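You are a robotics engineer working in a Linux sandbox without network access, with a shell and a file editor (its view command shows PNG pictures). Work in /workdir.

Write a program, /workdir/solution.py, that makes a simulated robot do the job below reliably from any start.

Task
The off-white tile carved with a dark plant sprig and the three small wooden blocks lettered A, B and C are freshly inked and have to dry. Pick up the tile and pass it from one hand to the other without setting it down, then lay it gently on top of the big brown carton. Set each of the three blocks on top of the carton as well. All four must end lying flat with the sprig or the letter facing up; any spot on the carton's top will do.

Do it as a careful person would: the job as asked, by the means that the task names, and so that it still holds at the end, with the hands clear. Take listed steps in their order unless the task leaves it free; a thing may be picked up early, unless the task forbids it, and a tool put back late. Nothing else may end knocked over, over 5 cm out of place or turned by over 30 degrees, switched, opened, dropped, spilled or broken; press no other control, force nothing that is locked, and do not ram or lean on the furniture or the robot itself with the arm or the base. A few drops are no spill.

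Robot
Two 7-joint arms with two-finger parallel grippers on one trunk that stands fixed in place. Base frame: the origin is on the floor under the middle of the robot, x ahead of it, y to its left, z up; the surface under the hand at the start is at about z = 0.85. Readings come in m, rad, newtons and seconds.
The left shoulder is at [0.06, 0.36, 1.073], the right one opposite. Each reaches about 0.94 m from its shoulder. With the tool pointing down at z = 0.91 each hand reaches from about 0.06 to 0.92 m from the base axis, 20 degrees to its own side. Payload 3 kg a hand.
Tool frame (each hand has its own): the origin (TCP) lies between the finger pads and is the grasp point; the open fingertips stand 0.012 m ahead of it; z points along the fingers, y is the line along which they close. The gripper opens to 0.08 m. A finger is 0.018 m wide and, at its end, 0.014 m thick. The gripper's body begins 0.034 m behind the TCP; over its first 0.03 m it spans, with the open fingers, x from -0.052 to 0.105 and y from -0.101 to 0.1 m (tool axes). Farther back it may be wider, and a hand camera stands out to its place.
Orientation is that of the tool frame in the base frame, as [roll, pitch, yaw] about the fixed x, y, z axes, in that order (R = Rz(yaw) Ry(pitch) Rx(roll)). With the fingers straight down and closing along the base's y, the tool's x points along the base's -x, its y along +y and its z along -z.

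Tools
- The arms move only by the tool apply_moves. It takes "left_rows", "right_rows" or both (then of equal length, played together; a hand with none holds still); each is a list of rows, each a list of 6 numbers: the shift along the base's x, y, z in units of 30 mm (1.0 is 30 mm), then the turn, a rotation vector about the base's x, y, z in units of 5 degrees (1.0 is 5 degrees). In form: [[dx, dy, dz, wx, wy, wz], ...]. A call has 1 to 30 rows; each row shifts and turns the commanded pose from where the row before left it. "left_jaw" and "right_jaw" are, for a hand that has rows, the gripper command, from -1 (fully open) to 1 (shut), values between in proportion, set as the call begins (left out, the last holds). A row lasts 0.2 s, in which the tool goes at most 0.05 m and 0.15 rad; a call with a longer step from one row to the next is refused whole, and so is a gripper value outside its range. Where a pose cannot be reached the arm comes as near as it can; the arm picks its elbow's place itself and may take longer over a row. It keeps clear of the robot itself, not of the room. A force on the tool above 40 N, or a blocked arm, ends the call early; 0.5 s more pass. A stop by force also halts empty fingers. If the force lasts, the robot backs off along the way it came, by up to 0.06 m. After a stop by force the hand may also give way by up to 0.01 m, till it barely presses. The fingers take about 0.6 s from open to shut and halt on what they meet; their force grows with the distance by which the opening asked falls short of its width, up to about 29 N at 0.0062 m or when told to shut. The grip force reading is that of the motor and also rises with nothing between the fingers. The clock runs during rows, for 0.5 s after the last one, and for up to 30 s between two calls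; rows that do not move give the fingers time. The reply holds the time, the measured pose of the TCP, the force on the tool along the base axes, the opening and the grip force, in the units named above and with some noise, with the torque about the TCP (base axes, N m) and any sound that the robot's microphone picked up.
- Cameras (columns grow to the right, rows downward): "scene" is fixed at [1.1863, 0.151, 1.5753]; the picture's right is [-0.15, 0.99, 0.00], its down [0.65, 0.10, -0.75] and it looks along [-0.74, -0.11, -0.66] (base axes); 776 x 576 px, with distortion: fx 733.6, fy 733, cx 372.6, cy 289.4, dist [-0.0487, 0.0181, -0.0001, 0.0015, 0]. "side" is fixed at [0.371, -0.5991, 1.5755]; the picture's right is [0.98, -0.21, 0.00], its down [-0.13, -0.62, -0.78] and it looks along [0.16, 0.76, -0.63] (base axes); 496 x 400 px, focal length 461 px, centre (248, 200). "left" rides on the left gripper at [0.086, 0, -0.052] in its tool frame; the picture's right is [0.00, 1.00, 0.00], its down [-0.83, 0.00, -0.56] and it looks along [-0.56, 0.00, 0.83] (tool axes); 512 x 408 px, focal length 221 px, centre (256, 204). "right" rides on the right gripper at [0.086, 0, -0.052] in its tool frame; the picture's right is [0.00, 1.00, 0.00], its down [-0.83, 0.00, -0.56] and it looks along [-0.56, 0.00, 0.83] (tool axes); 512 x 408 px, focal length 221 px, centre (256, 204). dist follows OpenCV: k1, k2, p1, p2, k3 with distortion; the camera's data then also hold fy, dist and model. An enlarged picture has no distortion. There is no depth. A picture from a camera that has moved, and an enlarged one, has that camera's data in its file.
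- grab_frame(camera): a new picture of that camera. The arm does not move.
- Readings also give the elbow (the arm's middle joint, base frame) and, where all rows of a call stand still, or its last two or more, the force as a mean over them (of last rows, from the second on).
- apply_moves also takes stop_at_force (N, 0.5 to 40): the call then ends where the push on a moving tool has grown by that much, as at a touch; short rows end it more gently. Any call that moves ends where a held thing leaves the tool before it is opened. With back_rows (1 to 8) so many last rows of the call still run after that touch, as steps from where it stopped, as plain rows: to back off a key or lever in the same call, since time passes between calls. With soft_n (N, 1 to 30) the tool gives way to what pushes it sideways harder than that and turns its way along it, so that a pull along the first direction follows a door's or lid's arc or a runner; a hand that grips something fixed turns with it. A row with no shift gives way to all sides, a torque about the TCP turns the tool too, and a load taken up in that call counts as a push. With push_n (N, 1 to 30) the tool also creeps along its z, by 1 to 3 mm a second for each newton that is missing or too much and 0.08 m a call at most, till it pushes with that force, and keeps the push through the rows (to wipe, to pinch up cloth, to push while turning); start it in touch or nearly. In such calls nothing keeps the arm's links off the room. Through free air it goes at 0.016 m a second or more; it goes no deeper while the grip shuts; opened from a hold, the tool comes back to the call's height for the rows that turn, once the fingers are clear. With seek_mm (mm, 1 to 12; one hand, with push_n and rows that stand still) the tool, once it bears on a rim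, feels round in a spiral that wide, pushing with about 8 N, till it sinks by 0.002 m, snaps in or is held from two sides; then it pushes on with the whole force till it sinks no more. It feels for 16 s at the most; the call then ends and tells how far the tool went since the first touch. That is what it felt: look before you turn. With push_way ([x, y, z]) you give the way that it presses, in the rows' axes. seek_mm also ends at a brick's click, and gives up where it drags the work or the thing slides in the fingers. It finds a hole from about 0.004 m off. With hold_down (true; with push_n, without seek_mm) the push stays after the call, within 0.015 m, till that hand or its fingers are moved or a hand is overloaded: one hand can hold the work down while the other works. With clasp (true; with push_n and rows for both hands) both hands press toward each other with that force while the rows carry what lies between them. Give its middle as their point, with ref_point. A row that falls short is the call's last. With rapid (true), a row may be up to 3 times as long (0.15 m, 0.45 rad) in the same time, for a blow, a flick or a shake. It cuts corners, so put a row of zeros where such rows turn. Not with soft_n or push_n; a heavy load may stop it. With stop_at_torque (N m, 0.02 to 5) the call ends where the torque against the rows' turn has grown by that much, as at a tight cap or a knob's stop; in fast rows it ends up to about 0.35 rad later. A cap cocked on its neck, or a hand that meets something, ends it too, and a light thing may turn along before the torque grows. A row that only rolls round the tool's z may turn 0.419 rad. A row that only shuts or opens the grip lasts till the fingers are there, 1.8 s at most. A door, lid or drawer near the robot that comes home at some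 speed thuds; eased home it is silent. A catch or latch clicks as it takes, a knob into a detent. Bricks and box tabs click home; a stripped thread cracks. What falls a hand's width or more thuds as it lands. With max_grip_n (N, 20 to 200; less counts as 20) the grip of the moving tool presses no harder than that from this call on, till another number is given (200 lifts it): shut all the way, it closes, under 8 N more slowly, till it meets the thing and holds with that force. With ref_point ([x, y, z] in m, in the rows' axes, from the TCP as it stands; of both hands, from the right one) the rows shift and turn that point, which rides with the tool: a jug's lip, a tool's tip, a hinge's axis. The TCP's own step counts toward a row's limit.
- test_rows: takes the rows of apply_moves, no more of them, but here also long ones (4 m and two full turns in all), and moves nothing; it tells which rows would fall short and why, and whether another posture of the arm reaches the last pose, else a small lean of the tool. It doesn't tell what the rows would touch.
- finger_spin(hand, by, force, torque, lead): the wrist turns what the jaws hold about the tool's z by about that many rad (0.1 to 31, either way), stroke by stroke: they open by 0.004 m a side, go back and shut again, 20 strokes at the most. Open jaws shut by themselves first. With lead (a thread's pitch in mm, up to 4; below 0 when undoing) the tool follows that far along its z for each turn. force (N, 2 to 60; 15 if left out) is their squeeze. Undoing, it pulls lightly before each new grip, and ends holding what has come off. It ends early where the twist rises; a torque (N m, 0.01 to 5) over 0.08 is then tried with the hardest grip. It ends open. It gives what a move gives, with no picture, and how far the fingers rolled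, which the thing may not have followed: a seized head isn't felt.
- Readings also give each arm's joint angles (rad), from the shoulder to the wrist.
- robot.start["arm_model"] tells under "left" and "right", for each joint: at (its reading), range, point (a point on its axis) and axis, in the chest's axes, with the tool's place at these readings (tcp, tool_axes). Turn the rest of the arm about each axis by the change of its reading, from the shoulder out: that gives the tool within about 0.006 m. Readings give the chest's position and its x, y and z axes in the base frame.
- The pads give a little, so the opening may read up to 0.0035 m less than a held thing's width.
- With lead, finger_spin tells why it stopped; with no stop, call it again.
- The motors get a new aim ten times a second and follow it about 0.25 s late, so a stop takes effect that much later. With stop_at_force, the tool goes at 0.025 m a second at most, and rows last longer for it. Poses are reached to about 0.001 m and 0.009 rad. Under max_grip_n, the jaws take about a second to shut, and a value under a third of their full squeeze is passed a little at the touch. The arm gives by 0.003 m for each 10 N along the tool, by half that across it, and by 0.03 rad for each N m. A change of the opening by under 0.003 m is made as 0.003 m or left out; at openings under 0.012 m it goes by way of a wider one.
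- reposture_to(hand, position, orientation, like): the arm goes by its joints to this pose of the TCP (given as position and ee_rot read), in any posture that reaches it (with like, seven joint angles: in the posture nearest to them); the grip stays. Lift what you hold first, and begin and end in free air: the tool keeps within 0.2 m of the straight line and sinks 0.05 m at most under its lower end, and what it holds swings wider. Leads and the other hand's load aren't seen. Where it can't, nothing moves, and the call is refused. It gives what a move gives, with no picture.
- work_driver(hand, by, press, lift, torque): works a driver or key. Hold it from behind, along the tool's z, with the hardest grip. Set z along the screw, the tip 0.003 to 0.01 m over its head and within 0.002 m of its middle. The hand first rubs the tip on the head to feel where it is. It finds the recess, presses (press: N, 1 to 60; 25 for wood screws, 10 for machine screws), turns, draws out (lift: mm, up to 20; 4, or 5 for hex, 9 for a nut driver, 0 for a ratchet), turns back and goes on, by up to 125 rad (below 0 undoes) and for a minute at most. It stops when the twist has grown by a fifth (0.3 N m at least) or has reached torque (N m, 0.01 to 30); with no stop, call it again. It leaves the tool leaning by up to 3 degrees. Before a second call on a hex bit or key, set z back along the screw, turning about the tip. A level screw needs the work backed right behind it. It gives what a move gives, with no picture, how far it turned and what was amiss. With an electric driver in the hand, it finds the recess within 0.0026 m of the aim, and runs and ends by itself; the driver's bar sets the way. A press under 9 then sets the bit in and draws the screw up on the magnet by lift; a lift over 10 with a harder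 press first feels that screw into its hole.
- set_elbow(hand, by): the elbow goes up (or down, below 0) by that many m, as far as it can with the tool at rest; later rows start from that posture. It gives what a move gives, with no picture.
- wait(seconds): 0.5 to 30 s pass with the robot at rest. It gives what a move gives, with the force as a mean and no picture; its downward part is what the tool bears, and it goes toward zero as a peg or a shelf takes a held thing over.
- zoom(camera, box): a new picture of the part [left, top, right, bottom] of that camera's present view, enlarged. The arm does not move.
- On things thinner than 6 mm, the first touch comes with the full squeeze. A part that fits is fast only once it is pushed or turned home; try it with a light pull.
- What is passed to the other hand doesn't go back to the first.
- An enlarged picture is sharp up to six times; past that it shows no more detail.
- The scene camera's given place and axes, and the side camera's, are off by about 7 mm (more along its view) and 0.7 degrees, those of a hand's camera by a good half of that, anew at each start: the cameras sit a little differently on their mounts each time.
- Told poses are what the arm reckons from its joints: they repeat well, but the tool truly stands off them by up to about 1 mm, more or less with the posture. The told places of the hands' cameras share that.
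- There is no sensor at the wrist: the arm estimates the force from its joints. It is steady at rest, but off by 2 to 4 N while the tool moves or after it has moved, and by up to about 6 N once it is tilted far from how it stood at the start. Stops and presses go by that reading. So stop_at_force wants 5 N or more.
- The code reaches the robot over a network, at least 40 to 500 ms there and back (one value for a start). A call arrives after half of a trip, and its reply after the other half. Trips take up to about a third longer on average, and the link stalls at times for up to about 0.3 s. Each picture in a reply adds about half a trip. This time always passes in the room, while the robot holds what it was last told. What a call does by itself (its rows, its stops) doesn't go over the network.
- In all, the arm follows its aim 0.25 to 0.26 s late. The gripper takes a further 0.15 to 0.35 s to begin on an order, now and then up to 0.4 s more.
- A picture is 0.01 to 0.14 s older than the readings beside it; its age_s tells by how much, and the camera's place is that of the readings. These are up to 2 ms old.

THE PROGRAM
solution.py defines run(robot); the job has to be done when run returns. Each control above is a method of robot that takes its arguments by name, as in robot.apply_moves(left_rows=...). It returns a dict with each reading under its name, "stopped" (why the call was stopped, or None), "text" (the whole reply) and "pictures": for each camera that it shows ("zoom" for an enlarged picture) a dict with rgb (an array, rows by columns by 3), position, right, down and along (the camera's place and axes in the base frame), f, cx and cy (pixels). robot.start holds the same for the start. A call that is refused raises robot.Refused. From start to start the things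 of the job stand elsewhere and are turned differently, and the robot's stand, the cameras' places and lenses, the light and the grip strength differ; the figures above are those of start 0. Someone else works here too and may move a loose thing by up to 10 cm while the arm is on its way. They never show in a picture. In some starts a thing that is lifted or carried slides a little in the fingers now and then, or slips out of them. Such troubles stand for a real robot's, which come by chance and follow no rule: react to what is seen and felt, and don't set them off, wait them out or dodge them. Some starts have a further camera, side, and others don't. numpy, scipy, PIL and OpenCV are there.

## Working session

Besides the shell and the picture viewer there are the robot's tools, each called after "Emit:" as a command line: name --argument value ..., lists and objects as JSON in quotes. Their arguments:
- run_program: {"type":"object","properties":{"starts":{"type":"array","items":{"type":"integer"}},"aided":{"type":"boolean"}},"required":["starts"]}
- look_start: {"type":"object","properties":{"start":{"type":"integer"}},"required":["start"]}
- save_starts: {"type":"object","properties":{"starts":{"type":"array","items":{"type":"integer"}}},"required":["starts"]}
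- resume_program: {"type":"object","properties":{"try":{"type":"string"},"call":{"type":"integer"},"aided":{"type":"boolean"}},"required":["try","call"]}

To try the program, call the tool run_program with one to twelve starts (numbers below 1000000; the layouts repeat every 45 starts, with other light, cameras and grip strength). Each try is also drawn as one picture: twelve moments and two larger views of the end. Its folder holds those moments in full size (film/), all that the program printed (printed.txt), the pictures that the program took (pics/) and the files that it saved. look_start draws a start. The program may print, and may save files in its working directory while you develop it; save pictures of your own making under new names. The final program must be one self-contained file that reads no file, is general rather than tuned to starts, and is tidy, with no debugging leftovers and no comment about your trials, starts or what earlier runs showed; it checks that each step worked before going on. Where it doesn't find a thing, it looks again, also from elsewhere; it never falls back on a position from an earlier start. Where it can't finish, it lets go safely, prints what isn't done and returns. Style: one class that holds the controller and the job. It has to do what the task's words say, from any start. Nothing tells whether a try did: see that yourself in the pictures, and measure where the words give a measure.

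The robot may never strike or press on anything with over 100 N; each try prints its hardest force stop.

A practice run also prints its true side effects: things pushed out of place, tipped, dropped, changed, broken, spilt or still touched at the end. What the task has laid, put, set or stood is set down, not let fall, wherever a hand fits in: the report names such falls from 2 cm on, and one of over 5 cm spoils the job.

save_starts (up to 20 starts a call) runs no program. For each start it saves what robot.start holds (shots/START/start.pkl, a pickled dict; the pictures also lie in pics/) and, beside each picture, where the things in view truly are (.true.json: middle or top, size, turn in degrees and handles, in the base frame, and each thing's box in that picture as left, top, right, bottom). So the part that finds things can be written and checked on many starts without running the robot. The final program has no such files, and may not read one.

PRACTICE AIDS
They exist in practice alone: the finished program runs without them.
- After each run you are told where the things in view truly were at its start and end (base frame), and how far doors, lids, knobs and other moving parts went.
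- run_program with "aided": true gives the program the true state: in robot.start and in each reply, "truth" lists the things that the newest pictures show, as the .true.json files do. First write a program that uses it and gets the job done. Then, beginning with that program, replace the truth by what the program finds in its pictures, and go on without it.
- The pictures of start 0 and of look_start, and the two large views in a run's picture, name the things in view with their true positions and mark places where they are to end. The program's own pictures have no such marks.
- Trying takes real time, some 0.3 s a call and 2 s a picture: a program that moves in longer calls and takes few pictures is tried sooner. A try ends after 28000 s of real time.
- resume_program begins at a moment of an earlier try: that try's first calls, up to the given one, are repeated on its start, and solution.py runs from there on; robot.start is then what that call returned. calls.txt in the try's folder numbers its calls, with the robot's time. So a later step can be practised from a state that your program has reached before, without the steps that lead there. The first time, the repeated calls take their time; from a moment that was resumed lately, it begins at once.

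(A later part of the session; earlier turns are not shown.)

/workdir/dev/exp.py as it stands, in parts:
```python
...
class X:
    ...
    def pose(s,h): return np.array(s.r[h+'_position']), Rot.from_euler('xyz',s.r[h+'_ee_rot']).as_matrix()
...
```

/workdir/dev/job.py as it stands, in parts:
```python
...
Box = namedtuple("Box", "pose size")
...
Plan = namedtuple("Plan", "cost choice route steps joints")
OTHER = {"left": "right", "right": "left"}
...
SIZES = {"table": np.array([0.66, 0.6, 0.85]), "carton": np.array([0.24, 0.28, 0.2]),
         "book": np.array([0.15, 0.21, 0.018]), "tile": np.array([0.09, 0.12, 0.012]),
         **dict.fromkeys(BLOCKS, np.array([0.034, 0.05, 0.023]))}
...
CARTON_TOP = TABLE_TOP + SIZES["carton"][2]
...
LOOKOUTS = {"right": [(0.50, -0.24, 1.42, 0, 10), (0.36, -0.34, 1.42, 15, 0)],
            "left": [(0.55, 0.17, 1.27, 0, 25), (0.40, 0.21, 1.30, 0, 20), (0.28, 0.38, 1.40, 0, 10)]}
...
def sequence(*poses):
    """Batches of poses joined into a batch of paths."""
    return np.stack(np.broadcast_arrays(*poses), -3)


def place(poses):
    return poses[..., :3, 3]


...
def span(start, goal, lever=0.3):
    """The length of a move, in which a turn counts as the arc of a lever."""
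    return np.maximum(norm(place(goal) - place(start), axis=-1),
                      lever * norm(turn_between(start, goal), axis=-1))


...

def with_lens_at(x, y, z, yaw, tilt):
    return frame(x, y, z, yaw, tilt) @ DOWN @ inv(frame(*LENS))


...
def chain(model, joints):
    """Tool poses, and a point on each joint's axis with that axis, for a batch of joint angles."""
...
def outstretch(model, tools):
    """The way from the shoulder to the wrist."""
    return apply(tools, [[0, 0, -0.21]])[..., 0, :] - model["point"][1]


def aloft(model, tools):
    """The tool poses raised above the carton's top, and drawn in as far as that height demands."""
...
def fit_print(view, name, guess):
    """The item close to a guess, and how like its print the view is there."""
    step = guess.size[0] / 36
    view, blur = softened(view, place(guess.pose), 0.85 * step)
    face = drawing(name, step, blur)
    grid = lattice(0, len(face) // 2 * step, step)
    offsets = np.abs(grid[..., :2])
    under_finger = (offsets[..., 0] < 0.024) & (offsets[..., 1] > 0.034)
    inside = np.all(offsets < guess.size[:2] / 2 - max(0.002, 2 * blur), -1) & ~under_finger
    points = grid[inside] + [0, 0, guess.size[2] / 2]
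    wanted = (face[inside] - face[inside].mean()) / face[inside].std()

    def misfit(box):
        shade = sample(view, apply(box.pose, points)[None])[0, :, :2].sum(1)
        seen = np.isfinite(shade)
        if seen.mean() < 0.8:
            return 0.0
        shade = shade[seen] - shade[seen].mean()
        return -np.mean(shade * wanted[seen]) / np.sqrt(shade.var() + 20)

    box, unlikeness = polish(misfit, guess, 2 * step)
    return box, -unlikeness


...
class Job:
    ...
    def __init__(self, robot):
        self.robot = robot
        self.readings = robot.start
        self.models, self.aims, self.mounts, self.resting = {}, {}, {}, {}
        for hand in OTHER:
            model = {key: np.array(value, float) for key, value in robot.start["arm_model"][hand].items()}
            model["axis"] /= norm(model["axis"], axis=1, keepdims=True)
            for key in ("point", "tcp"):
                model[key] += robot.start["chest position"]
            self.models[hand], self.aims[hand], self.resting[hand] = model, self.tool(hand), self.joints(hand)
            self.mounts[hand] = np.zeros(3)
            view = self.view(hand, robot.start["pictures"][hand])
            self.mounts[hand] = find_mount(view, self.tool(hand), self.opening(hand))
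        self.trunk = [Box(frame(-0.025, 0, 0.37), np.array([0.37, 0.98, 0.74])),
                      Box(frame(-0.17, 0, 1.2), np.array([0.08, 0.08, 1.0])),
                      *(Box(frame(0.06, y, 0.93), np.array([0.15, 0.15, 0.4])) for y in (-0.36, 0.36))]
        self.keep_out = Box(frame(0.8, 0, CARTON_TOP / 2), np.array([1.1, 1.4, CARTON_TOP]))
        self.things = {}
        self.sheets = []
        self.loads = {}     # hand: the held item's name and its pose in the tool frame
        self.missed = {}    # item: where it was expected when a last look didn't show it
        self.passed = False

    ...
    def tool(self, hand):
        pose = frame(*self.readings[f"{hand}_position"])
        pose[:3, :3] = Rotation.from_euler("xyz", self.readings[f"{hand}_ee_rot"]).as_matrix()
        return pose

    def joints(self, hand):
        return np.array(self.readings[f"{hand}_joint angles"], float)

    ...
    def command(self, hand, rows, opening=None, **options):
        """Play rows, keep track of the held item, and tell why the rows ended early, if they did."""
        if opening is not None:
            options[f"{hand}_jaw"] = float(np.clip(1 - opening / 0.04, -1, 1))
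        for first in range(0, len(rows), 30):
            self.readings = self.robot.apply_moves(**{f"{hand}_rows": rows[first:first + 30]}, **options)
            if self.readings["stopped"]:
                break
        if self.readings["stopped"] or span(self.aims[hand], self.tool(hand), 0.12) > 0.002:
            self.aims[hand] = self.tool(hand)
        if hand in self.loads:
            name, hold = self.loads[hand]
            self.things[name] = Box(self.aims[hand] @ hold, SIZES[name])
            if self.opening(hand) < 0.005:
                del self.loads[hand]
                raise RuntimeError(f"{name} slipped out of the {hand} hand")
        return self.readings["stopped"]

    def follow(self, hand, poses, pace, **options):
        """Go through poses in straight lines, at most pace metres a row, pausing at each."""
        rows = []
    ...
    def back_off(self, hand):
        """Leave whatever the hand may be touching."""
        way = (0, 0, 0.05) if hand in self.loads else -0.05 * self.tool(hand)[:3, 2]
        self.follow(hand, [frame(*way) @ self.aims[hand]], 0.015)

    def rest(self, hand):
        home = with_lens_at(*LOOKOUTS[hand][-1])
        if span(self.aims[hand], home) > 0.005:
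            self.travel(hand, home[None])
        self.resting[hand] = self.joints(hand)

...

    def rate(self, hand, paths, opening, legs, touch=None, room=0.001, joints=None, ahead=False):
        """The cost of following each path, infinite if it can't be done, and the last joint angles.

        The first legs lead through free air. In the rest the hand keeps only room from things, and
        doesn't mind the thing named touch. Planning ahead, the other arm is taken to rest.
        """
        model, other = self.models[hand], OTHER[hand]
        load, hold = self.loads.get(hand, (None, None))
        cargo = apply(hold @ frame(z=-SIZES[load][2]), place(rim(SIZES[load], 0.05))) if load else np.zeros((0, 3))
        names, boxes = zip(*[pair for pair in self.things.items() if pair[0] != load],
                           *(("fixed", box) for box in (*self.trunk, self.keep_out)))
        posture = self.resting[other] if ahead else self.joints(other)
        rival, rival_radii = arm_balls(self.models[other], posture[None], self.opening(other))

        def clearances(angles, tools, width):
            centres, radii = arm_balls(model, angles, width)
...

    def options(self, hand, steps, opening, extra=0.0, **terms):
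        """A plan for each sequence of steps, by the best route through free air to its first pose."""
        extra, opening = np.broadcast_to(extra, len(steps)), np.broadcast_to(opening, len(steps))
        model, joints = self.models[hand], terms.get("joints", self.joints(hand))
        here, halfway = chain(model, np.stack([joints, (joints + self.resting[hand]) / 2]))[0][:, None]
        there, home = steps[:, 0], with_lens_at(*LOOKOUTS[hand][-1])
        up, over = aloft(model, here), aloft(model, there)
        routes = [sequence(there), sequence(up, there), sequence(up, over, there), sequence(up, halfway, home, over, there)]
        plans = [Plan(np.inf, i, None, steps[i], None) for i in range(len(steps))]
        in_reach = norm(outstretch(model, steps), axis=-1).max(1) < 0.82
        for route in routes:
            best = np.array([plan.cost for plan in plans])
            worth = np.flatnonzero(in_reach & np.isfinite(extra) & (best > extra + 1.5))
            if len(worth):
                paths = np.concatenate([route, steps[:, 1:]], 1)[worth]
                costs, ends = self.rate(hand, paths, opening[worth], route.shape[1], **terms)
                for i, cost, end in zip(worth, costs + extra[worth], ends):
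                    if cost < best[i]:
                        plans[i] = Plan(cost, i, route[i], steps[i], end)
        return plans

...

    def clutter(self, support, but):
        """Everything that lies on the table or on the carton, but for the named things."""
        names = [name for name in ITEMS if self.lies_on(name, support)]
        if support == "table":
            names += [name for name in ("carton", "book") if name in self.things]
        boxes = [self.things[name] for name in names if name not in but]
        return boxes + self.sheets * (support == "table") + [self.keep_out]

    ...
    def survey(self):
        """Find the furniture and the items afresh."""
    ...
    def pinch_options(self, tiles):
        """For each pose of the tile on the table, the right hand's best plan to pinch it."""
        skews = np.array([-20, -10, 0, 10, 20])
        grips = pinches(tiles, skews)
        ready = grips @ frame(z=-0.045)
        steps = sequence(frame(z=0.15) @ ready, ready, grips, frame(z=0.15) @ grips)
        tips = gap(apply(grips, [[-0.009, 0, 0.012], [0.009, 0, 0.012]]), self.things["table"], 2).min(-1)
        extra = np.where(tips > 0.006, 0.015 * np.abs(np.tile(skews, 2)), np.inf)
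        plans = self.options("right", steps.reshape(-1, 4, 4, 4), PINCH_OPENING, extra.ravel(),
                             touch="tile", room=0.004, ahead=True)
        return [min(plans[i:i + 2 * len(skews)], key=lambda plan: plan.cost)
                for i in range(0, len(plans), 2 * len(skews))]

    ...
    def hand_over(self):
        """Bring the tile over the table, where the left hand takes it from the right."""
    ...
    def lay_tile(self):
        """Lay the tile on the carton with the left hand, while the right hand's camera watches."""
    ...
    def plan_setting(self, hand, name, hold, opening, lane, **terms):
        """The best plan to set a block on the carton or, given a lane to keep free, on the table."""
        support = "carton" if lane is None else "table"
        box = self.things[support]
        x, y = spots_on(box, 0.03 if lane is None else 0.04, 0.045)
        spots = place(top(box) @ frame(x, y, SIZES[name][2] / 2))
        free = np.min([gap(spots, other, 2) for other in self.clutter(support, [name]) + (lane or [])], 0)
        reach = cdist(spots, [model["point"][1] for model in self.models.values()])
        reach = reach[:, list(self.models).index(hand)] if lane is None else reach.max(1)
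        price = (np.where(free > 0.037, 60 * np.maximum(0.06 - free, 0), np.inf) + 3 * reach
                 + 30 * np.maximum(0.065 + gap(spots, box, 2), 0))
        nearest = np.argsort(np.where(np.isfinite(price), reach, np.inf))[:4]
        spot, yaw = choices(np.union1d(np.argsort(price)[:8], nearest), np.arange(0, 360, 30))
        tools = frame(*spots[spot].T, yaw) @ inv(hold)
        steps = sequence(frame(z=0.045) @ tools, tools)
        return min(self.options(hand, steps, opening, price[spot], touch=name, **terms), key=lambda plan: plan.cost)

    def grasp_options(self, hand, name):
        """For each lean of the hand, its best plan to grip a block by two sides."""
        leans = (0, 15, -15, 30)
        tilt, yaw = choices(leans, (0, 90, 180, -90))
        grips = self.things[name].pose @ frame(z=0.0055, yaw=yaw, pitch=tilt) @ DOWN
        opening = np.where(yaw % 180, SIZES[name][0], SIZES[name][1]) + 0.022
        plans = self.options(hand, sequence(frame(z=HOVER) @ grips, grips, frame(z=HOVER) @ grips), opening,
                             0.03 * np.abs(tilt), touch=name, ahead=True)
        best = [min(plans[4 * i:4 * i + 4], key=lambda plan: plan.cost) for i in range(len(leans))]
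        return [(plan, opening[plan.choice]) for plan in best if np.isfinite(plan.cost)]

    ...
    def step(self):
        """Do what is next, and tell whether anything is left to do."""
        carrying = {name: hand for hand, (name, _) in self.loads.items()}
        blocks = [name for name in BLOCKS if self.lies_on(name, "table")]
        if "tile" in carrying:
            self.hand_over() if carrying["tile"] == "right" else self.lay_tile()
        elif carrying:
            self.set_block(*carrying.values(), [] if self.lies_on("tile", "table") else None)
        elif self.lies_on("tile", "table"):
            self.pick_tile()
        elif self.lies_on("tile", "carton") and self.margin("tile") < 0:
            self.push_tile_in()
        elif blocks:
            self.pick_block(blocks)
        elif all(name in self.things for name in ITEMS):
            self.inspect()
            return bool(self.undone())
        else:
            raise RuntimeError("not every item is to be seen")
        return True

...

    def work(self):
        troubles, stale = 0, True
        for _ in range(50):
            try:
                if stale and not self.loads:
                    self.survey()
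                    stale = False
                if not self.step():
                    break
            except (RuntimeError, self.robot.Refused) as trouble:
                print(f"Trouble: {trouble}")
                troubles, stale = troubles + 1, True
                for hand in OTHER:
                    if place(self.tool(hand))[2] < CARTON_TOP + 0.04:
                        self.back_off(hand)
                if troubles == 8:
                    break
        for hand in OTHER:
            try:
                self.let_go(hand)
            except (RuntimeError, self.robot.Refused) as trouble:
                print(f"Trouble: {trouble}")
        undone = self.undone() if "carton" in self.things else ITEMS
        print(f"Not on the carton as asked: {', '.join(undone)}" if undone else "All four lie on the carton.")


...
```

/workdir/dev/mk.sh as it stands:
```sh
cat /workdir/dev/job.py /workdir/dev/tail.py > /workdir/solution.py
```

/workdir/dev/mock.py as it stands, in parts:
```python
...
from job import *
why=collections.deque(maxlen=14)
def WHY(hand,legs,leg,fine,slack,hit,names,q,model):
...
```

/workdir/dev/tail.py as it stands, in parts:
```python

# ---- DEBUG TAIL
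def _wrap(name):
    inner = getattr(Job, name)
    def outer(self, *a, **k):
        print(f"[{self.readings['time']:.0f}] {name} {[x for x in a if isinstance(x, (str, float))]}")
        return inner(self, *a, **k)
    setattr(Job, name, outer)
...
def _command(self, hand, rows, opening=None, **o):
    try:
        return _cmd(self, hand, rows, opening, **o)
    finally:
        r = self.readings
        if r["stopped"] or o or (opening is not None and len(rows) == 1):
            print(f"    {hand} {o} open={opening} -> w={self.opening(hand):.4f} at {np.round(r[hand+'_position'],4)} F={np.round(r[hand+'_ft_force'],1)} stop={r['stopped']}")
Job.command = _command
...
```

```bash
cd /workdir/dev; python - <<'EOF'
s=open('job.py').read()
def rep(a,b,n=1):
    global s
    assert s.count(a)>=1,a
    s=s.replace(a,b)
rep('''        shade = shade[seen] - shade[seen].mean()
        return -np.mean(shade * wanted[seen]) / np.sqrt(shade.var() + 20)
''','''        spread = np.cov(shade[seen], wanted[seen])
        return -spread[0, 1] / np.sqrt((spread[0, 0] + 20) * spread[1, 1])
''')
rep("    wanted = (face[inside] - face[inside].mean()) / face[inside].std()\n","    wanted = face[inside]\n")
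rep('''            self.things[name] = Box(self.aims[hand] @ hold, SIZES[name])
            if self.opening(hand) < 0.005:
                del self.loads[hand]
                raise RuntimeError(f"{name} slipped out of the {hand} hand")
        return self.readings["stopped"]
''','''            self.things[name] = Box(self.aims[hand] @ hold, SIZES[name])
            if "left the tool" in (stopped or ""):
                self.readings = self.robot.wait(seconds=1.5)
            if self.opening(hand) < 0.005:
                del self.loads[hand]
                raise RuntimeError(f"{name} slipped out of the {hand} hand")
        return stopped
''')
rep('''            if self.readings["stopped"]:
                break
        if self.readings["stopped"] or span(''','''            stopped = self.readings["stopped"]
            if stopped:
                break
        if stopped or span(''')
# planning
old=s[s.index("    def options(self, hand"):s.index("    def clutter(")]
new='''    def routes(self, hand, joints, there, detours):
        """Ways through free air to some poses, from the straight one to detours by the hand's rest."""
        model, home = self.models[hand], with_lens_at(*LOOKOUTS[hand][-1])
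        up, over = aloft(model, chain(model, joints[None])[0]), aloft(model, there)
        yield from (sequence(there), sequence(up, there), sequence(up, over, there))
        asides = np.vstack([np.zeros(7), np.random.default_rng(0).normal(0, 0.35, (detours, 7))])
        for via in chain(model, (joints + self.resting[hand]) / 2 + asides)[0]:
            yield sequence(up, via, home, over, there)

    def options(self, hand, steps, opening, extra=0.0, detours=0, **terms):
        """A plan for each sequence of steps, by the best route to its first pose."""
        extra, opening = np.broadcast_to(extra, len(steps)), np.broadcast_to(opening, len(steps))
        plans = [Plan(np.inf, i, None, steps[i], None) for i in range(len(steps))]
        in_reach = norm(outstretch(self.models[hand], steps), axis=-1).max(1) < 0.82
        for route in self.routes(hand, terms.get("joints", self.joints(hand)), steps[:, 0], detours):
            best = np.array([plan.cost for plan in plans])
            worth = np.flatnonzero(in_reach & np.isfinite(extra) & (best > extra + 1.5))
            if not len(worth) or detours and np.isfinite(best).any():
                break
            paths = np.concatenate([route, steps[:, 1:]], 1)[worth]
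            costs, ends = self.rate(hand, paths, opening[worth], route.shape[1], **terms)
            for i, cost, end in zip(worth, costs + extra[worth], ends):
                if cost < best[i]:
                    plans[i] = Plan(cost, i, route[i], steps[i], end)
        return plans

    def plan(self, hand, steps, opening, extra=0.0, **terms):
        """The best of the options, by a detour if need be."""
        for detours in (0, 4 + 60 // len(steps)):
            best = cheapest(self.options(hand, steps, opening, extra, detours, **terms))
            if np.isfinite(best.cost):
                return best
        raise RuntimeError(f"no safe way for the {hand} hand")

'''
s=s.replace(old,new)
rep('''def with_lens_at(''','''def cheapest(plans):
    return min(plans, key=lambda plan: plan.cost)


def with_lens_at(''')
rep('''        return [min(plans[i:i + 2 * len(skews)], key=lambda plan: plan.cost)
                for i in range(0, len(plans), 2 * len(skews))]''','''        return [cheapest(plans[i:i + 2 * len(skews)]) for i in range(0, len(plans), 2 * len(skews))]''')
rep('''        return min(self.options(hand, steps, opening, price[spot], touch=name, **terms), key=lambda plan: plan.cost)''',
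'''        return cheapest(self.options(hand, steps, opening, price[spot], touch=name, load=(name, hold), **terms))''')
rep("best = [min(plans[4 * i:4 * i + 4], key=lambda plan: plan.cost) for i in range(len(leans))]","best = [cheapest(plans[4 * i:4 * i + 4]) for i in range(len(leans))]")
rep("room=0.001, joints=None, ahead=False):","room=0.001, joints=None, load=None, ahead=False):")
rep("load, hold = self.loads.get(hand, (None, None))","load, hold = load or self.loads.get(hand, (None, None))")
rep('''                             0.03 * np.abs(tilt), touch=name, ahead=True)''','''                             0.03 * np.abs(tilt) + 4 * far, touch=name, ahead=True)''')
rep('''        opening = np.where(yaw % 180, SIZES[name][0], SIZES[name][1]) + 0.022
''','''        opening = np.where(yaw % 180, SIZES[name][0], SIZES[name][1]) + 0.022
        far = norm(place(grips) - self.models[hand]["point"][1], axis=1)
''')
rep('''            self.hand_over() if carrying["tile"] == "right" else self.lay_tile()
''','''            self.lay_tile()
''')
rep('''        if "tile" in carrying:
''','''        if carrying.get("tile") == "right":
            self.hand_over()
        elif "tile" in carrying:
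''')
old=s[s.index("    def work(self):"):s.index("        for hand in OTHER:\n            try:\n                self.let_go")]
new='''    def work(self):
        troubles, handled, stale = 0, 0, True
        for _ in range(60):
            try:
                if handled < troubles:
                    handled = troubles
                    for hand in OTHER:
                        if place(self.tool(hand))[2] < CARTON_TOP + 0.04:
                            self.back_off(hand)
                if stale and not self.loads:
                    self.survey()
                    stale = False
                if troubles >= 10 or not self.step():
                    break
            except (RuntimeError, self.robot.Refused) as trouble:
                print(f"Trouble: {trouble}")
                troubles, stale = troubles + 1, True
'''
s=s.replace(old,new)
open('job.py','w').write(s)
t=open('tail.py').read()
t=t.replace("# ---- DEBUG TAIL\n","# ---- DEBUG TAIL\n_print = print\ndef _log(*a):\n    with open('debug.txt', 'a') as f:\n        _print(*a, file=f)\n").replace("    print(","    _log(")
t=t.replace("stop={r['stopped']}","stop={(r['stopped'] or '')[:70]}")
t+='''def print(*a):
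    _print(*[str(x)[:70] for x in a]); _log("!!", *a)
'''
open('tail.py','w').write(t)
EOF
python mock.py 0 2 17 21 18 32 38 43 2>&1 | cut -c1-260
```

```text
0 cpu 16 sim 167 calls 64 slack 0.27 slide r:tile(5) l:tile(-170) lay(-86,30) push15 l:C >c l:B >c r:A >c | All four lie on the carton.
2 cpu 15 sim 170 calls 65 slack 0.07 slide r:tile(-0) l:tile(-180) lay(-82,30) push15 l:A >c l:C >c r:B >c | All four lie on the carton.
17 cpu 100 sim 96 calls 36 slack 0.10 slide r:tile(-30) l:tile(-165) lay(-64,51) push15 | Trouble: no safe way for the left hand; Not on the carton as asked: A, B, C
21 cpu 95 sim 98 calls 37 slack 0.14 slide r:tile(-30) l:tile(-165) lay(-68,43) push14 | Trouble: no safe way for the left hand; Not on the carton as asked: A, B, C
18 cpu 12 sim 194 calls 75 slack 0.17 slide r:tile(0) l:tile(180) lay(-83,30) push15 r:B >c r:A >c l:C >t r:C >c | All four lie on the carton.
32 cpu 12 sim 195 calls 76 slack 0.28 slide r:tile(-0) l:tile(-180) lay(-87,30) push15 r:C >c r:B >c l:A >t r:A >c | All four lie on the carton.
38 cpu 14 sim 182 calls 68 slack 0.08 slide r:tile(10) l:tile(-175) lay(-89,30) push15 r:C >c r:A >c l:B >c | All four lie on the carton.
43 cpu 9 sim 181 calls 66 slack 0.17 slide r:tile(-0) l:tile(180) lay(-88,30) push15 r:C >c r:A >c r:B >c | All four lie on the carton.
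```

```bash
cd /workdir/dev; sed -i 's/deque(maxlen=14)/deque(maxlen=int(os.environ.get("N",14)))/' mock.py; N=160 python mock.py v 17 2>&1 | grep -v "{'ok': 1}" | sort | uniq -c | sort -rn | head -20 | cut -c1-200
```

```text
     38 left 1/5 {'q6': 1}
     16 left 1/5 {'q4': 1}
      5 left 1/5 {'q2': 1}
      4 left 1/5 {'q5': 1}
      2 left 2/5 {'q5': 1}
      2 left 1/3 {'q5': 1}
      2 left 1/2 {'q5': 1}
      2 left 0/1 {'q5': 1}
      1 right 4/5 {'q4': 1}
      1 right 3/5 {'q7': 2, 'ok': 1}
      1 right 3/5 {'q7': 16}
      1 right 3/3 {'ok': 4}
      1 right 2/5 {'ok': 3}
      1 right 2/5 {'ok': 16}
      1 right 2/3 {'ok': 4}
      1 right 2/2 {'ok': 84}
      1 right 1/5 {'ok': 3}
      1 right 1/5 {'ok': 16}
      1 right 1/3 {'ok': 6, 'q7': 10}
      1 right 1/2 {'ok': 86, 'q7': 10}
```

```bash
cd /workdir/dev; python - <<'EOF'
s=open('job.py').read()
old=s[s.index("        asides = np.vstack("):s.index("    def options(self, hand")]
new='''        shares = np.array([[0.2], [0.45], [0.7]])
        for aside in (0, *np.random.default_rng(0).normal(0, 0.3, (detours, 7))):
            vias = chain(model, joints + shares * (self.resting[hand] - joints) + aside)[0]
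            yield sequence(up, *aloft(model, vias), home, over, there)

'''
s=s.replace(old,new)
open('job.py','w').write(s)
EOF
python mock.py 17 21 27 29 2>&1 | cut -c1-260
```

```text
17 cpu 23 sim 222 calls 86 slack 0.10 slide r:tile(-30) l:tile(-165) lay(-64,51) push15 r:C >c l:B >t r:B >c l:A >t r:A >c | All four lie on the carton.
21 cpu 19 sim 189 calls 69 slack 0.14 slide r:tile(-30) l:tile(-165) lay(-68,43) push14 r:B >c r:A >c l:C >c | All four lie on the carton.
27 cpu 20 sim 201 calls 75 slack 0.14 slide r:tile(-30) l:tile(-165) lay(-61,51) push15 r:B >c r:A >c l:C >t r:C >c | All four lie on the carton.
29 cpu 13 sim 186 calls 68 slack 0.32 slide r:tile(-20) l:tile(-175) lay(-60,43) push14 r:B >c l:A >c r:C >c | All four lie on the carton.
```

```bash
cd /workdir; sh dev/mk.sh
```

```text
(no output)
```

Emit:
run_program --starts '[91,93,95,97,107,112]'

```text
start 91: the program ran to its end; ended at 386 s after 187 calls; force stops 10, the hardest at 40 N; side effects: none; picture: runs/009_start91/film.png
truly, at the start (base frame, m): lino block middle [0.358, 0.237, 0.856], turned -173.0 degrees; stock carton middle [0.78, -0.166, 0.95], turned -94.0 degrees; type block middle [0.596, 0.009, 0.862], turned -96.0 degrees; type block middle [0.503, -0.021, 0.862], turned 86.0 degrees; type block middle [0.484, 0.089, 0.862], turned 72.0 degrees; etching paper middle [0.61, -0.16, 0.85], its own corners [[0.535, -0.255, 0.85], [0.685, -0.255, 0.85], [0.685, -0.065, 0.85], [0.535, -0.065, 0.85]], 100% lying open; edition book middle [0.4, -0.18, 0.859], turned 0.0 degrees; etching paper middle [0.42, -0.16, 0.85], its own corners [[0.345, -0.255, 0.85], [0.495, -0.255, 0.85], [0.495, -0.065, 0.85], [0.345, -0.065, 0.85]], 100% lying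 open
truly, at the end (base frame, m): lino block middle [0.329, 0.069, 0.856], turned -129.0 degrees; stock carton middle [0.78, -0.166, 0.95], turned -94.0 degrees; type block middle [0.596, 0.009, 0.862], turned -96.0 degrees; type block middle [0.503, -0.021, 0.862], turned 86.0 degrees; type block middle [0.484, 0.089, 0.862], turned 72.0 degrees
truly, parts that move: paper table etching paper drawer slides from 0 (shut) to 381 (open) mm: 0 at the start, 0 to 0 on the way, 0 at the end; paper table blotters drawer slides from 0 (shut) to 381 (open) mm: 0 at the start, 0 to 0 on the way, 0 at the end; paper table white mounts drawer slides from 0 (shut) to 381 (open) mm: 0 at the start, 0 to 0 on the way, 0 at the end
Trouble: the tile didn't slide: stopped in row 13 (left hand): the for
Trouble: the tile didn't slide: stopped in row 3 (left hand): the forc
Trouble: the tile didn't slide: stopped in row 3 (left hand): the forc
Trouble: the tile didn't slide: stopped in row 11 (left hand): the for
Trouble: the tile didn't slide: stopped in row 8 (left hand): the forc
Trouble: the tile didn't slide: stopped in row 3 (left hand): the forc
Trouble: the tile didn't slide: stopped in row 8 (left hand): the forc
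Trouble: the tile didn't slide: stopped in row 3 (left hand): the forc
Trouble: the tile didn't slide: stopped in row 6 (left hand): the forc
Trouble: the tile didn't slide: stopped in row 12 (left hand): the for
Not on the carton as asked: tile, A, B, C

start 93: the program ran to its end; ended at 369 s after 150 calls; force stops 0; side effects: none; picture: runs/009_start93/film.png
truly, at the start (base frame, m): lino block middle [0.364, 0.251, 0.856], turned 65.0 degrees; stock carton middle [0.818, -0.172, 0.95], turned 82.0 degrees; type block middle [0.643, 0.283, 0.862], turned 91.0 degrees; type block middle [0.564, 0.109, 0.862], turned 121.0 degrees; type block middle [0.502, 0.038, 0.862], turned -63.0 degrees; etching paper middle [0.61, -0.16, 0.85], its own corners [[0.535, -0.255, 0.85], [0.685, -0.255, 0.85], [0.685, -0.065, 0.85], [0.535, -0.065, 0.85]], 100% lying open
truly, at the end (base frame, m): lino block middle [0.753, -0.126, 1.056], turned 173.0 degrees; stock carton middle [0.817, -0.172, 0.95], turned 82.0 degrees; type block middle [0.85, -0.165, 1.062], turned -179.0 degrees; type block middle [0.806, -0.251, 1.062], turned 120.0 degrees; type block middle [0.711, -0.237, 1.062], turned -30.0 degrees
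truly, parts that move: paper table etching paper drawer slides from 0 (shut) to 381 (open) mm: 0 at the start, 0 to 0 on the way, 0 at the end; paper table blotters drawer slides from 0 (shut) to 381 (open) mm: 0 at the start, 0 to 0 on the way, 0 at the end; paper table white mounts drawer slides from 0 (shut) to 381 (open) mm: 0 at the start, 0 to 0 on the way, 0 at the end; paper table cream mounts drawer slides from 0 (shut) to 381 (open) mm: 0 at the start, 0 to 0 on the way, 0 at the end; easel ledge slides from 0 (shut) to 400 (open) mm: -0 at the start, -0 to -0 on the way, -0 at the end
Trouble: A slipped out of the right hand
Trouble: A slipped out of the right hand
All four lie on the carton.

start 95: the program ran to its end; ended at 210 s after 95 calls; force stops 0; side effects: none; picture: runs/009_start95/film.png
truly, at the start (base frame, m): lino block middle [0.439, 0.074, 0.856], turned 36.0 degrees; stock carton middle [0.725, -0.146, 0.95], turned 90.0 degrees; type block middle [0.623, 0.331, 0.862], turned 102.0 degrees; type block middle [0.428, 0.25, 0.862], turned -99.0 degrees; type block middle [0.573, 0.222, 0.862], turned -26.0 degrees; etching paper middle [0.61, -0.11, 0.85], its own corners [[0.535, -0.205, 0.85], [0.685, -0.205, 0.85], [0.685, -0.015, 0.85], [0.535, -0.015, 0.85]], 100% lying open; edition book middle [0.4, -0.13, 0.859], turned 0.0 degrees; etching paper middle [0.42, -0.11, 0.85], its own corners [[0.345, -0.205, 0.85], [0.495, -0.205, 0.85], [0.495, -0.015, 0.85], [0.345, -0.015, 0.85]], 100% lying open
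truly, at the end (base frame, m): lino block middle [0.761, -0.1, 1.056], turned -179.0 degrees; stock carton middle [0.725, -0.146, 0.95], turned 90.0 degrees; type block middle [0.66, -0.102, 1.062], turned 90.0 degrees; type block middle [0.629, -0.192, 1.062], turned 90.0 degrees; type block middle [0.724, -0.221, 1.062], turned -59.0 degrees
truly, parts that move: paper table etching paper drawer slides from 0 (shut) to 381 (open) mm: 0 at the start, 0 to 0 on the way, 0 at the end; paper table blotters drawer slides from 0 (shut) to 381 (open) mm: 0 at the start, 0 to 0 on the way, 0 at the end; paper table white mounts drawer slides from 0 (shut) to 381 (open) mm: 0 at the start, 0 to 0 on the way, 0 at the end; paper table cream mounts drawer slides from 0 (shut) to 381 (open) mm: 0 at the start, 0 to 0 on the way, 0 at the end; easel ledge slides from 0 (shut) to 400 (open) mm: -0 at the start, -0 to -0 on the way, -0 at the end
All four lie on the carton.

start 97: the program ran to its end; ended at 110 s after 40 calls; force stops 0; side effects: none; picture: runs/009_start97/film.png
truly, at the start (base frame, m): lino block middle [0.415, 0.013, 0.856], turned -114.0 degrees; stock carton middle [0.816, -0.173, 0.95], turned -85.0 degrees; type block middle [0.535, 0.032, 0.862], turned 134.0 degrees; type block middle [0.712, 0.282, 0.862], turned -110.0 degrees; type block middle [0.386, 0.16, 0.862], turned 83.0 degrees; etching paper middle [0.61, -0.16, 0.85], its own corners [[0.535, -0.255, 0.85], [0.685, -0.255, 0.85], [0.685, -0.065, 0.85], [0.535, -0.065, 0.85]], 100% lying open
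truly, at the end (base frame, m): lino block middle [0.502, -0.122, 0.871], turned -139.0 degrees; stock carton middle [0.816, -0.173, 0.95], turned -85.0 degrees; type block middle [0.535, 0.032, 0.862], turned 134.0 degrees; type block middle [0.712, 0.282, 0.862], turned -110.0 degrees; type block middle [0.386, 0.16, 0.862], turned 83.0 degrees; etching paper middle [0.42, -0.16, 0.85], its own corners [[0.345, -0.255, 0.85], [0.495, -0.255, 0.85], [0.495, -0.065, 0.85], [0.345, -0.065, 0.85]], 100% lying open; etching paper middle [0.61, -0.16, 0.85], its own corners [[0.535, -0.255, 0.85], [0.685, -0.255, 0.85], [0.685, -0.065, 0.85], [0.535, -0.065, 0.85]], 100% lying open; edition book middle [0.408, -0.185, 0.859], turned -5.0 degrees; paper table etching paper drawer middle [0.62, -0.049, 0.753], slid to 0.0 (shut 0.0, open 0.381); press felt middle [0.792, 0.132, 0.851], its own corners [[0.666, 0.009, 0.851], [0.905, 0.005, 0.851], [0.912, 0.246, 0.851], [0.673, 0.251, 0.851]], 100% lying open
truly, parts that move: paper table etching paper drawer slides from 0 (shut) to 381 (open) mm: 0 at the start, 0 to 0 on the way, 0 at the end; paper table blotters drawer slides from 0 (shut) to 381 (open) mm: 0 at the start, 0 to 0 on the way, 0 at the end; paper table white mounts drawer slides from 0 (shut) to 381 (open) mm: 0 at the start, 0 to 0 on the way, 0 at the end; paper table cream mounts drawer slides from 0 (shut) to 381 (open) mm: 0 at the start, 0 to 0 on the way, 0 at the end
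Trouble: tile slipped out of the left hand
Trouble: no safe way for the left hand
Trouble: no safe way for the left hand
Trouble: no safe way for the left hand
Trouble: no safe way for the left hand
Trouble: no safe way for the left hand
Trouble: no safe way for the left hand
Trouble: no safe way for the left hand
Trouble: no safe way for the left hand
Trouble: no safe way for the left hand
Trouble: no safe way for the left hand
Trouble: no safe way for the left hand
Trouble: no safe way for the left hand
Trouble: no safe way for the left hand
Trouble: no safe way for the left hand
Trouble: no safe way for the left hand
Trouble: no safe way for the left hand
Trouble: no safe way for the left hand
Trouble: no safe way for the left hand
Trouble: no safe way for the left hand
Trouble: no safe way for the left hand
Trouble: no safe way for the left hand
Trouble: no safe way for the left hand
Trouble: no safe way for the left hand
Trouble: no safe way for the left hand
Trouble: no safe way for the left hand
Trouble: no safe way for the left hand
Trouble: no safe way for the left hand
Trouble: no safe way for the left hand
Trouble: no safe way for the left hand
Trouble: no safe way for the left hand
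Trouble: no safe way for the left hand
Trouble: no safe way for the left hand
Trouble: no safe way for the left hand
Trouble: no safe way for the left hand
Trouble: no safe way for the left hand
Trouble: no safe way for the left hand
Trouble: no safe way for the left hand
Trouble: no safe way for the left hand
Trouble: no safe way for the left hand
Trouble: no safe way for the left hand
Trouble: no safe way for the left hand
Trouble: no safe way for the left hand
Trouble: no safe way for the left hand
Trouble: no safe way for the left hand
Trouble: no safe way for the left hand
Trouble: no safe way for the left hand
Trouble: no safe way for the left hand
Trouble: no safe way for the left hand
Trouble: no safe way for the left hand
Trouble: no safe way for the left hand
Trouble: no safe way for the left hand
Trouble: no safe way for the left hand
Trouble: no safe way for the left hand
Trouble: no safe way for the left hand
Trouble: no safe way for the left hand
Trouble: no safe way for the left hand
Trouble: no safe way for the left hand
Not on the carton as asked: tile, A, B, C

start 107: the program ran to its end; ended at 432 s after 214 calls; force stops 0; side effects: none; picture: runs/009_start107/film.png
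truly, at the start (base frame, m): lino block middle [0.58, 0.177, 0.856], turned -47.0 degrees; stock carton middle [0.706, -0.298, 0.95], turned 141.0 degrees; type block middle [0.706, -0.039, 0.862], turned -168.0 degrees; type block middle [0.77, 0.219, 0.862], turned 105.0 degrees; type block middle [0.711, 0.151, 0.862], turned -41.0 degrees; etching paper middle [0.601, -0.191, 0.85], its own corners [[0.481, -0.205, 0.85], [0.587, -0.311, 0.85], [0.721, -0.176, 0.85], [0.615, -0.07, 0.85]], 100% lying open; etching paper middle [0.467, -0.056, 0.85], its own corners [[0.347, -0.071, 0.85], [0.453, -0.177, 0.85], [0.587, -0.042, 0.85], [0.481, 0.064, 0.85]], 100% lying open; edition book middle [0.438, -0.056, 0.859], turned -45.0 degrees
truly, at the end (base frame, m): lino block middle [0.715, -0.248, 1.056], turned 28.0 degrees; stock carton middle [0.706, -0.298, 0.95], turned 141.0 degrees; type block middle [0.659, -0.379, 1.062], turned 150.0 degrees; type block middle [0.609, -0.297, 1.062], turned -30.0 degrees; type block middle [0.639, -0.141, 0.862], turned -44.0 degrees
truly, parts that move: paper table etching paper drawer slides from 0 (shut) to 381 (open) mm: 0 at the start, 0 to 0 on the way, 0 at the end; paper table blotters drawer slides from 0 (shut) to 381 (open) mm: 0 at the start, 0 to 0 on the way, 0 at the end; paper table white mounts drawer slides from 0 (shut) to 381 (open) mm: 0 at the start, 0 to 0 on the way, 0 at the end; easel ledge slides from 0 (shut) to 400 (open) mm: -0 at the start, -0 to -0 on the way, -0 at the end; paper table cream mounts drawer slides from 0 (shut) to 381 (open) mm: 0 at the start, 0 to 0 on the way, 0 at the end
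Trouble: C slipped out of the right hand
Trouble: C slipped out of the right hand
Trouble: no way to move A or C
Trouble: A doesn't show where it was
Trouble: no way to move C
Trouble: no way to move C
Trouble: no way to move C
Trouble: no way to move C
Trouble: no way to move C
Trouble: no way to move C
Not on the carton as asked: C

start 112: the program ran to its end; ended at 262 s after 116 calls; force stops 0; side effects: none; picture: runs/009_start112/film.png
truly, at the start (base frame, m): lino block middle [0.366, 0.256, 0.856], turned 34.0 degrees; stock carton middle [0.831, -0.123, 0.95], turned -10.0 degrees; type block middle [0.448, 0.108, 0.862], turned 144.0 degrees; type block middle [0.62, 0.316, 0.862], turned -26.0 degrees; type block middle [0.55, 0.258, 0.862], turned -85.0 degrees; etching paper middle [0.61, -0.11, 0.85], its own corners [[0.535, -0.205, 0.85], [0.685, -0.205, 0.85], [0.685, -0.015, 0.85], [0.535, -0.015, 0.85]], 100% lying open; etching paper middle [0.42, -0.11, 0.85], its own corners [[0.345, -0.205, 0.85], [0.495, -0.205, 0.85], [0.495, -0.015, 0.85], [0.345, -0.015, 0.85]], 100% lying open; edition book middle [0.4, -0.13, 0.859], turned 0.0 degrees
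truly, at the end (base frame, m): lino block middle [0.79, -0.05, 1.056], turned 170.0 degrees; stock carton middle [0.831, -0.123, 0.95], turned -10.0 degrees; type block middle [0.77, -0.177, 1.062], turned 90.0 degrees; type block middle [0.875, -0.1, 1.062], turned -90.0 degrees; type block middle [0.859, -0.195, 1.062], turned 0.0 degrees
truly, parts that move: paper table etching paper drawer slides from 0 (shut) to 381 (open) mm: 0 at the start, 0 to 0 on the way, 0 at the end; paper table blotters drawer slides from 0 (shut) to 381 (open) mm: 0 at the start, 0 to 0 on the way, 0 at the end; paper table white mounts drawer slides from 0 (shut) to 381 (open) mm: 0 at the start, 0 to 0 on the way, 0 at the end; easel ledge slides from 0 (shut) to 400 (open) mm: -0 at the start, -0 to -0 on the way, -0 at the end
Trouble: C slipped out of the right hand
All four lie on the carton.
```

```bash
cd /workdir/runs; ls 009_start91; sed -n 1,22p 009_start91/debug.txt | cut -c1-250; echo; grep -B6 -A2 "slipped" 009_start97/debug.txt | cut -c1-200; for s in 93 107 112; do echo == $s; grep -B2 "!! Trouble: . slipped" 009_start$s/debug.txt | cut -c1-150; done
```

```text
calls.txt
debug.txt
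film
film.png
pics
printed.txt
solution.py
[0] survey []
    carton (0.7809,-0.1692,0.9500,86.1); book (0.3991,-0.1800,0.8590,-0.2); table (0.6184,0.0003,0.4250,0.3); tile (0.3547,0.2388,0.8560,-171.1); A (0.5943,0.0094,0.8615,-95.9); B (0.5016,-0.0211,0.8615,86.1); C (0.4817,0.0887,0.8615,71.2)
[13] pick_tile []
[13] slide_tile []
    notice tile (0.3575,0.2384,0.8560,-171.3) d=3 L=0.87; A unseen; B unseen; C unseen
    left {'stop_at_force': 6} open=None -> w=0.0639 at [0.3577 0.2393 0.8766] F=[-0.1 -0.3  2.5] stop=stopped in row 7 (left hand): the force on the tool changed by as much
    left {'push_n': 10} open=None -> w=0.0639 at [0.3363 0.1123 0.8766] F=[-2.9 -1.9  0.7] stop=stopped in row 13 (left hand): the force on the tool passed its limit 
!! Trouble: the tile didn't slide: stopped in row 13 (left hand): the force on the tool passed its limit at 40 N (the readings are from after the stop); the commanded pose is now the measured one
[34] survey []
    carton (0.7807,-0.1691,0.9500,86.1); book (0.3995,-0.1800,0.8590,-0.2); table (0.6180,0.0015,0.4250,0.2); tile (0.3387,0.1260,0.8560,-159.3); A (0.5944,0.0098,0.8615,-95.6); B (0.5015,-0.0208,0.8615,86.1); C (0.4819,0.0890,0.8615,70.1)
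[47] pick_tile []
[47] slide_tile []
    notice tile (0.3424,0.1270,0.8560,-159.6) d=4 L=0.93; A unseen; B unseen; C unseen
    left {'stop_at_force': 6} open=None -> w=0.0639 at [0.3435 0.1261 0.8745] F=[-3.  -0.3 -0.9] stop=stopped in row 8 (left hand): the force on the tool changed by as much
    left {'push_n': 10} open=None -> w=0.0639 at [0.3432 0.122  0.874 ] F=[-2.7 -0.1  3.4] stop=stopped in row 3 (left hand): the force on the tool passed its limit a
!! Trouble: the tile didn't slide: stopped in row 3 (left hand): the force on the tool passed its limit at 40 N (the readings are from after the stop); the commanded pose is now the measured one
[68] survey []
    carton (0.7813,-0.1685,0.9500,86.0); book (0.3991,-0.1798,0.8590,-0.0); table (0.6195,0.0012,0.4250,0.1); tile (0.3387,0.1256,0.8560,-158.9); A (0.5946,0.0095,0.8615,-96.3); B (0.5017,-0.0212,0.8615,86.2); C (0.4819,0.0888,0.8615,71.0)
[83] pick_tile []
[83] slide_tile []
    notice tile (0.3428,0.1266,0.8560,-159.4) d=4 L=0.93; A unseen; B unseen; C unseen
    left {'stop_at_force': 6} open=None -> w=0.0639 at [0.3438 0.1272 0.8744] F=[-2.6 -0.9  1.3] stop=stopped in row 8 (left hand): the force on the tool changed by as much

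    notice tile (0.3698,0.0448,1.1200,-84.5) d=1 L=0.92
    left {'stop_at_force': 10} open=None -> w=0.0439 at [0.4212 0.0496 1.12  ] F=[0.  3.9 1.5] stop=
    left {} open=0 -> w=0.0117 at [0.4212 0.0496 1.12  ] F=[0.1 4.  1.3] stop=
    right {} open=0.044 -> w=0.0437 at [0.3189 0.0301 1.1203] F=[-2.1  0.8  3.5] stop=
[73] lay_tile []
    carton (0.8143,-0.1758,0.9500,-85.0)
!! Trouble: tile slipped out of the left hand
[83] survey []
!! Trouble: no safe way for the left hand
== 93
    right {'stop_at_force': 10} open=None -> w=0.0716 at [0.3774 0.0168 0.8669] F=[0.1 1.7 1.4] stop=
    right {} open=0 -> w=0.0496 at [0.3774 0.0167 0.867 ] F=[0.1 1.7 1.1] stop=
!! Trouble: A slipped out of the right hand
--
    right {} open=0 -> w=0.0496 at [0.3921 0.031  0.8673] F=[-0.3  1.4  0.9] stop=
[286] set_block ['right']
!! Trouble: A slipped out of the right hand
== 107
    right {} open=0 -> w=0.0338 at [0.7127 0.1523 0.8663] F=[0.7 1.7 0.6] stop=
[123] set_block ['right']
!! Trouble: C slipped out of the right hand
--
    right {} open=0 -> w=0.0498 at [ 0.6422 -0.0985  0.8672] F=[1.6 1.2 0.2] stop=
[160] set_block ['right']
!! Trouble: C slipped out of the right hand
== 112
    right {} open=0 -> w=0.0335 at [0.5505 0.2578 0.8662] F=[-0.5  0.1 -0.4] stop=
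[165] set_block ['right']
!! Trouble: C slipped out of the right hand
```

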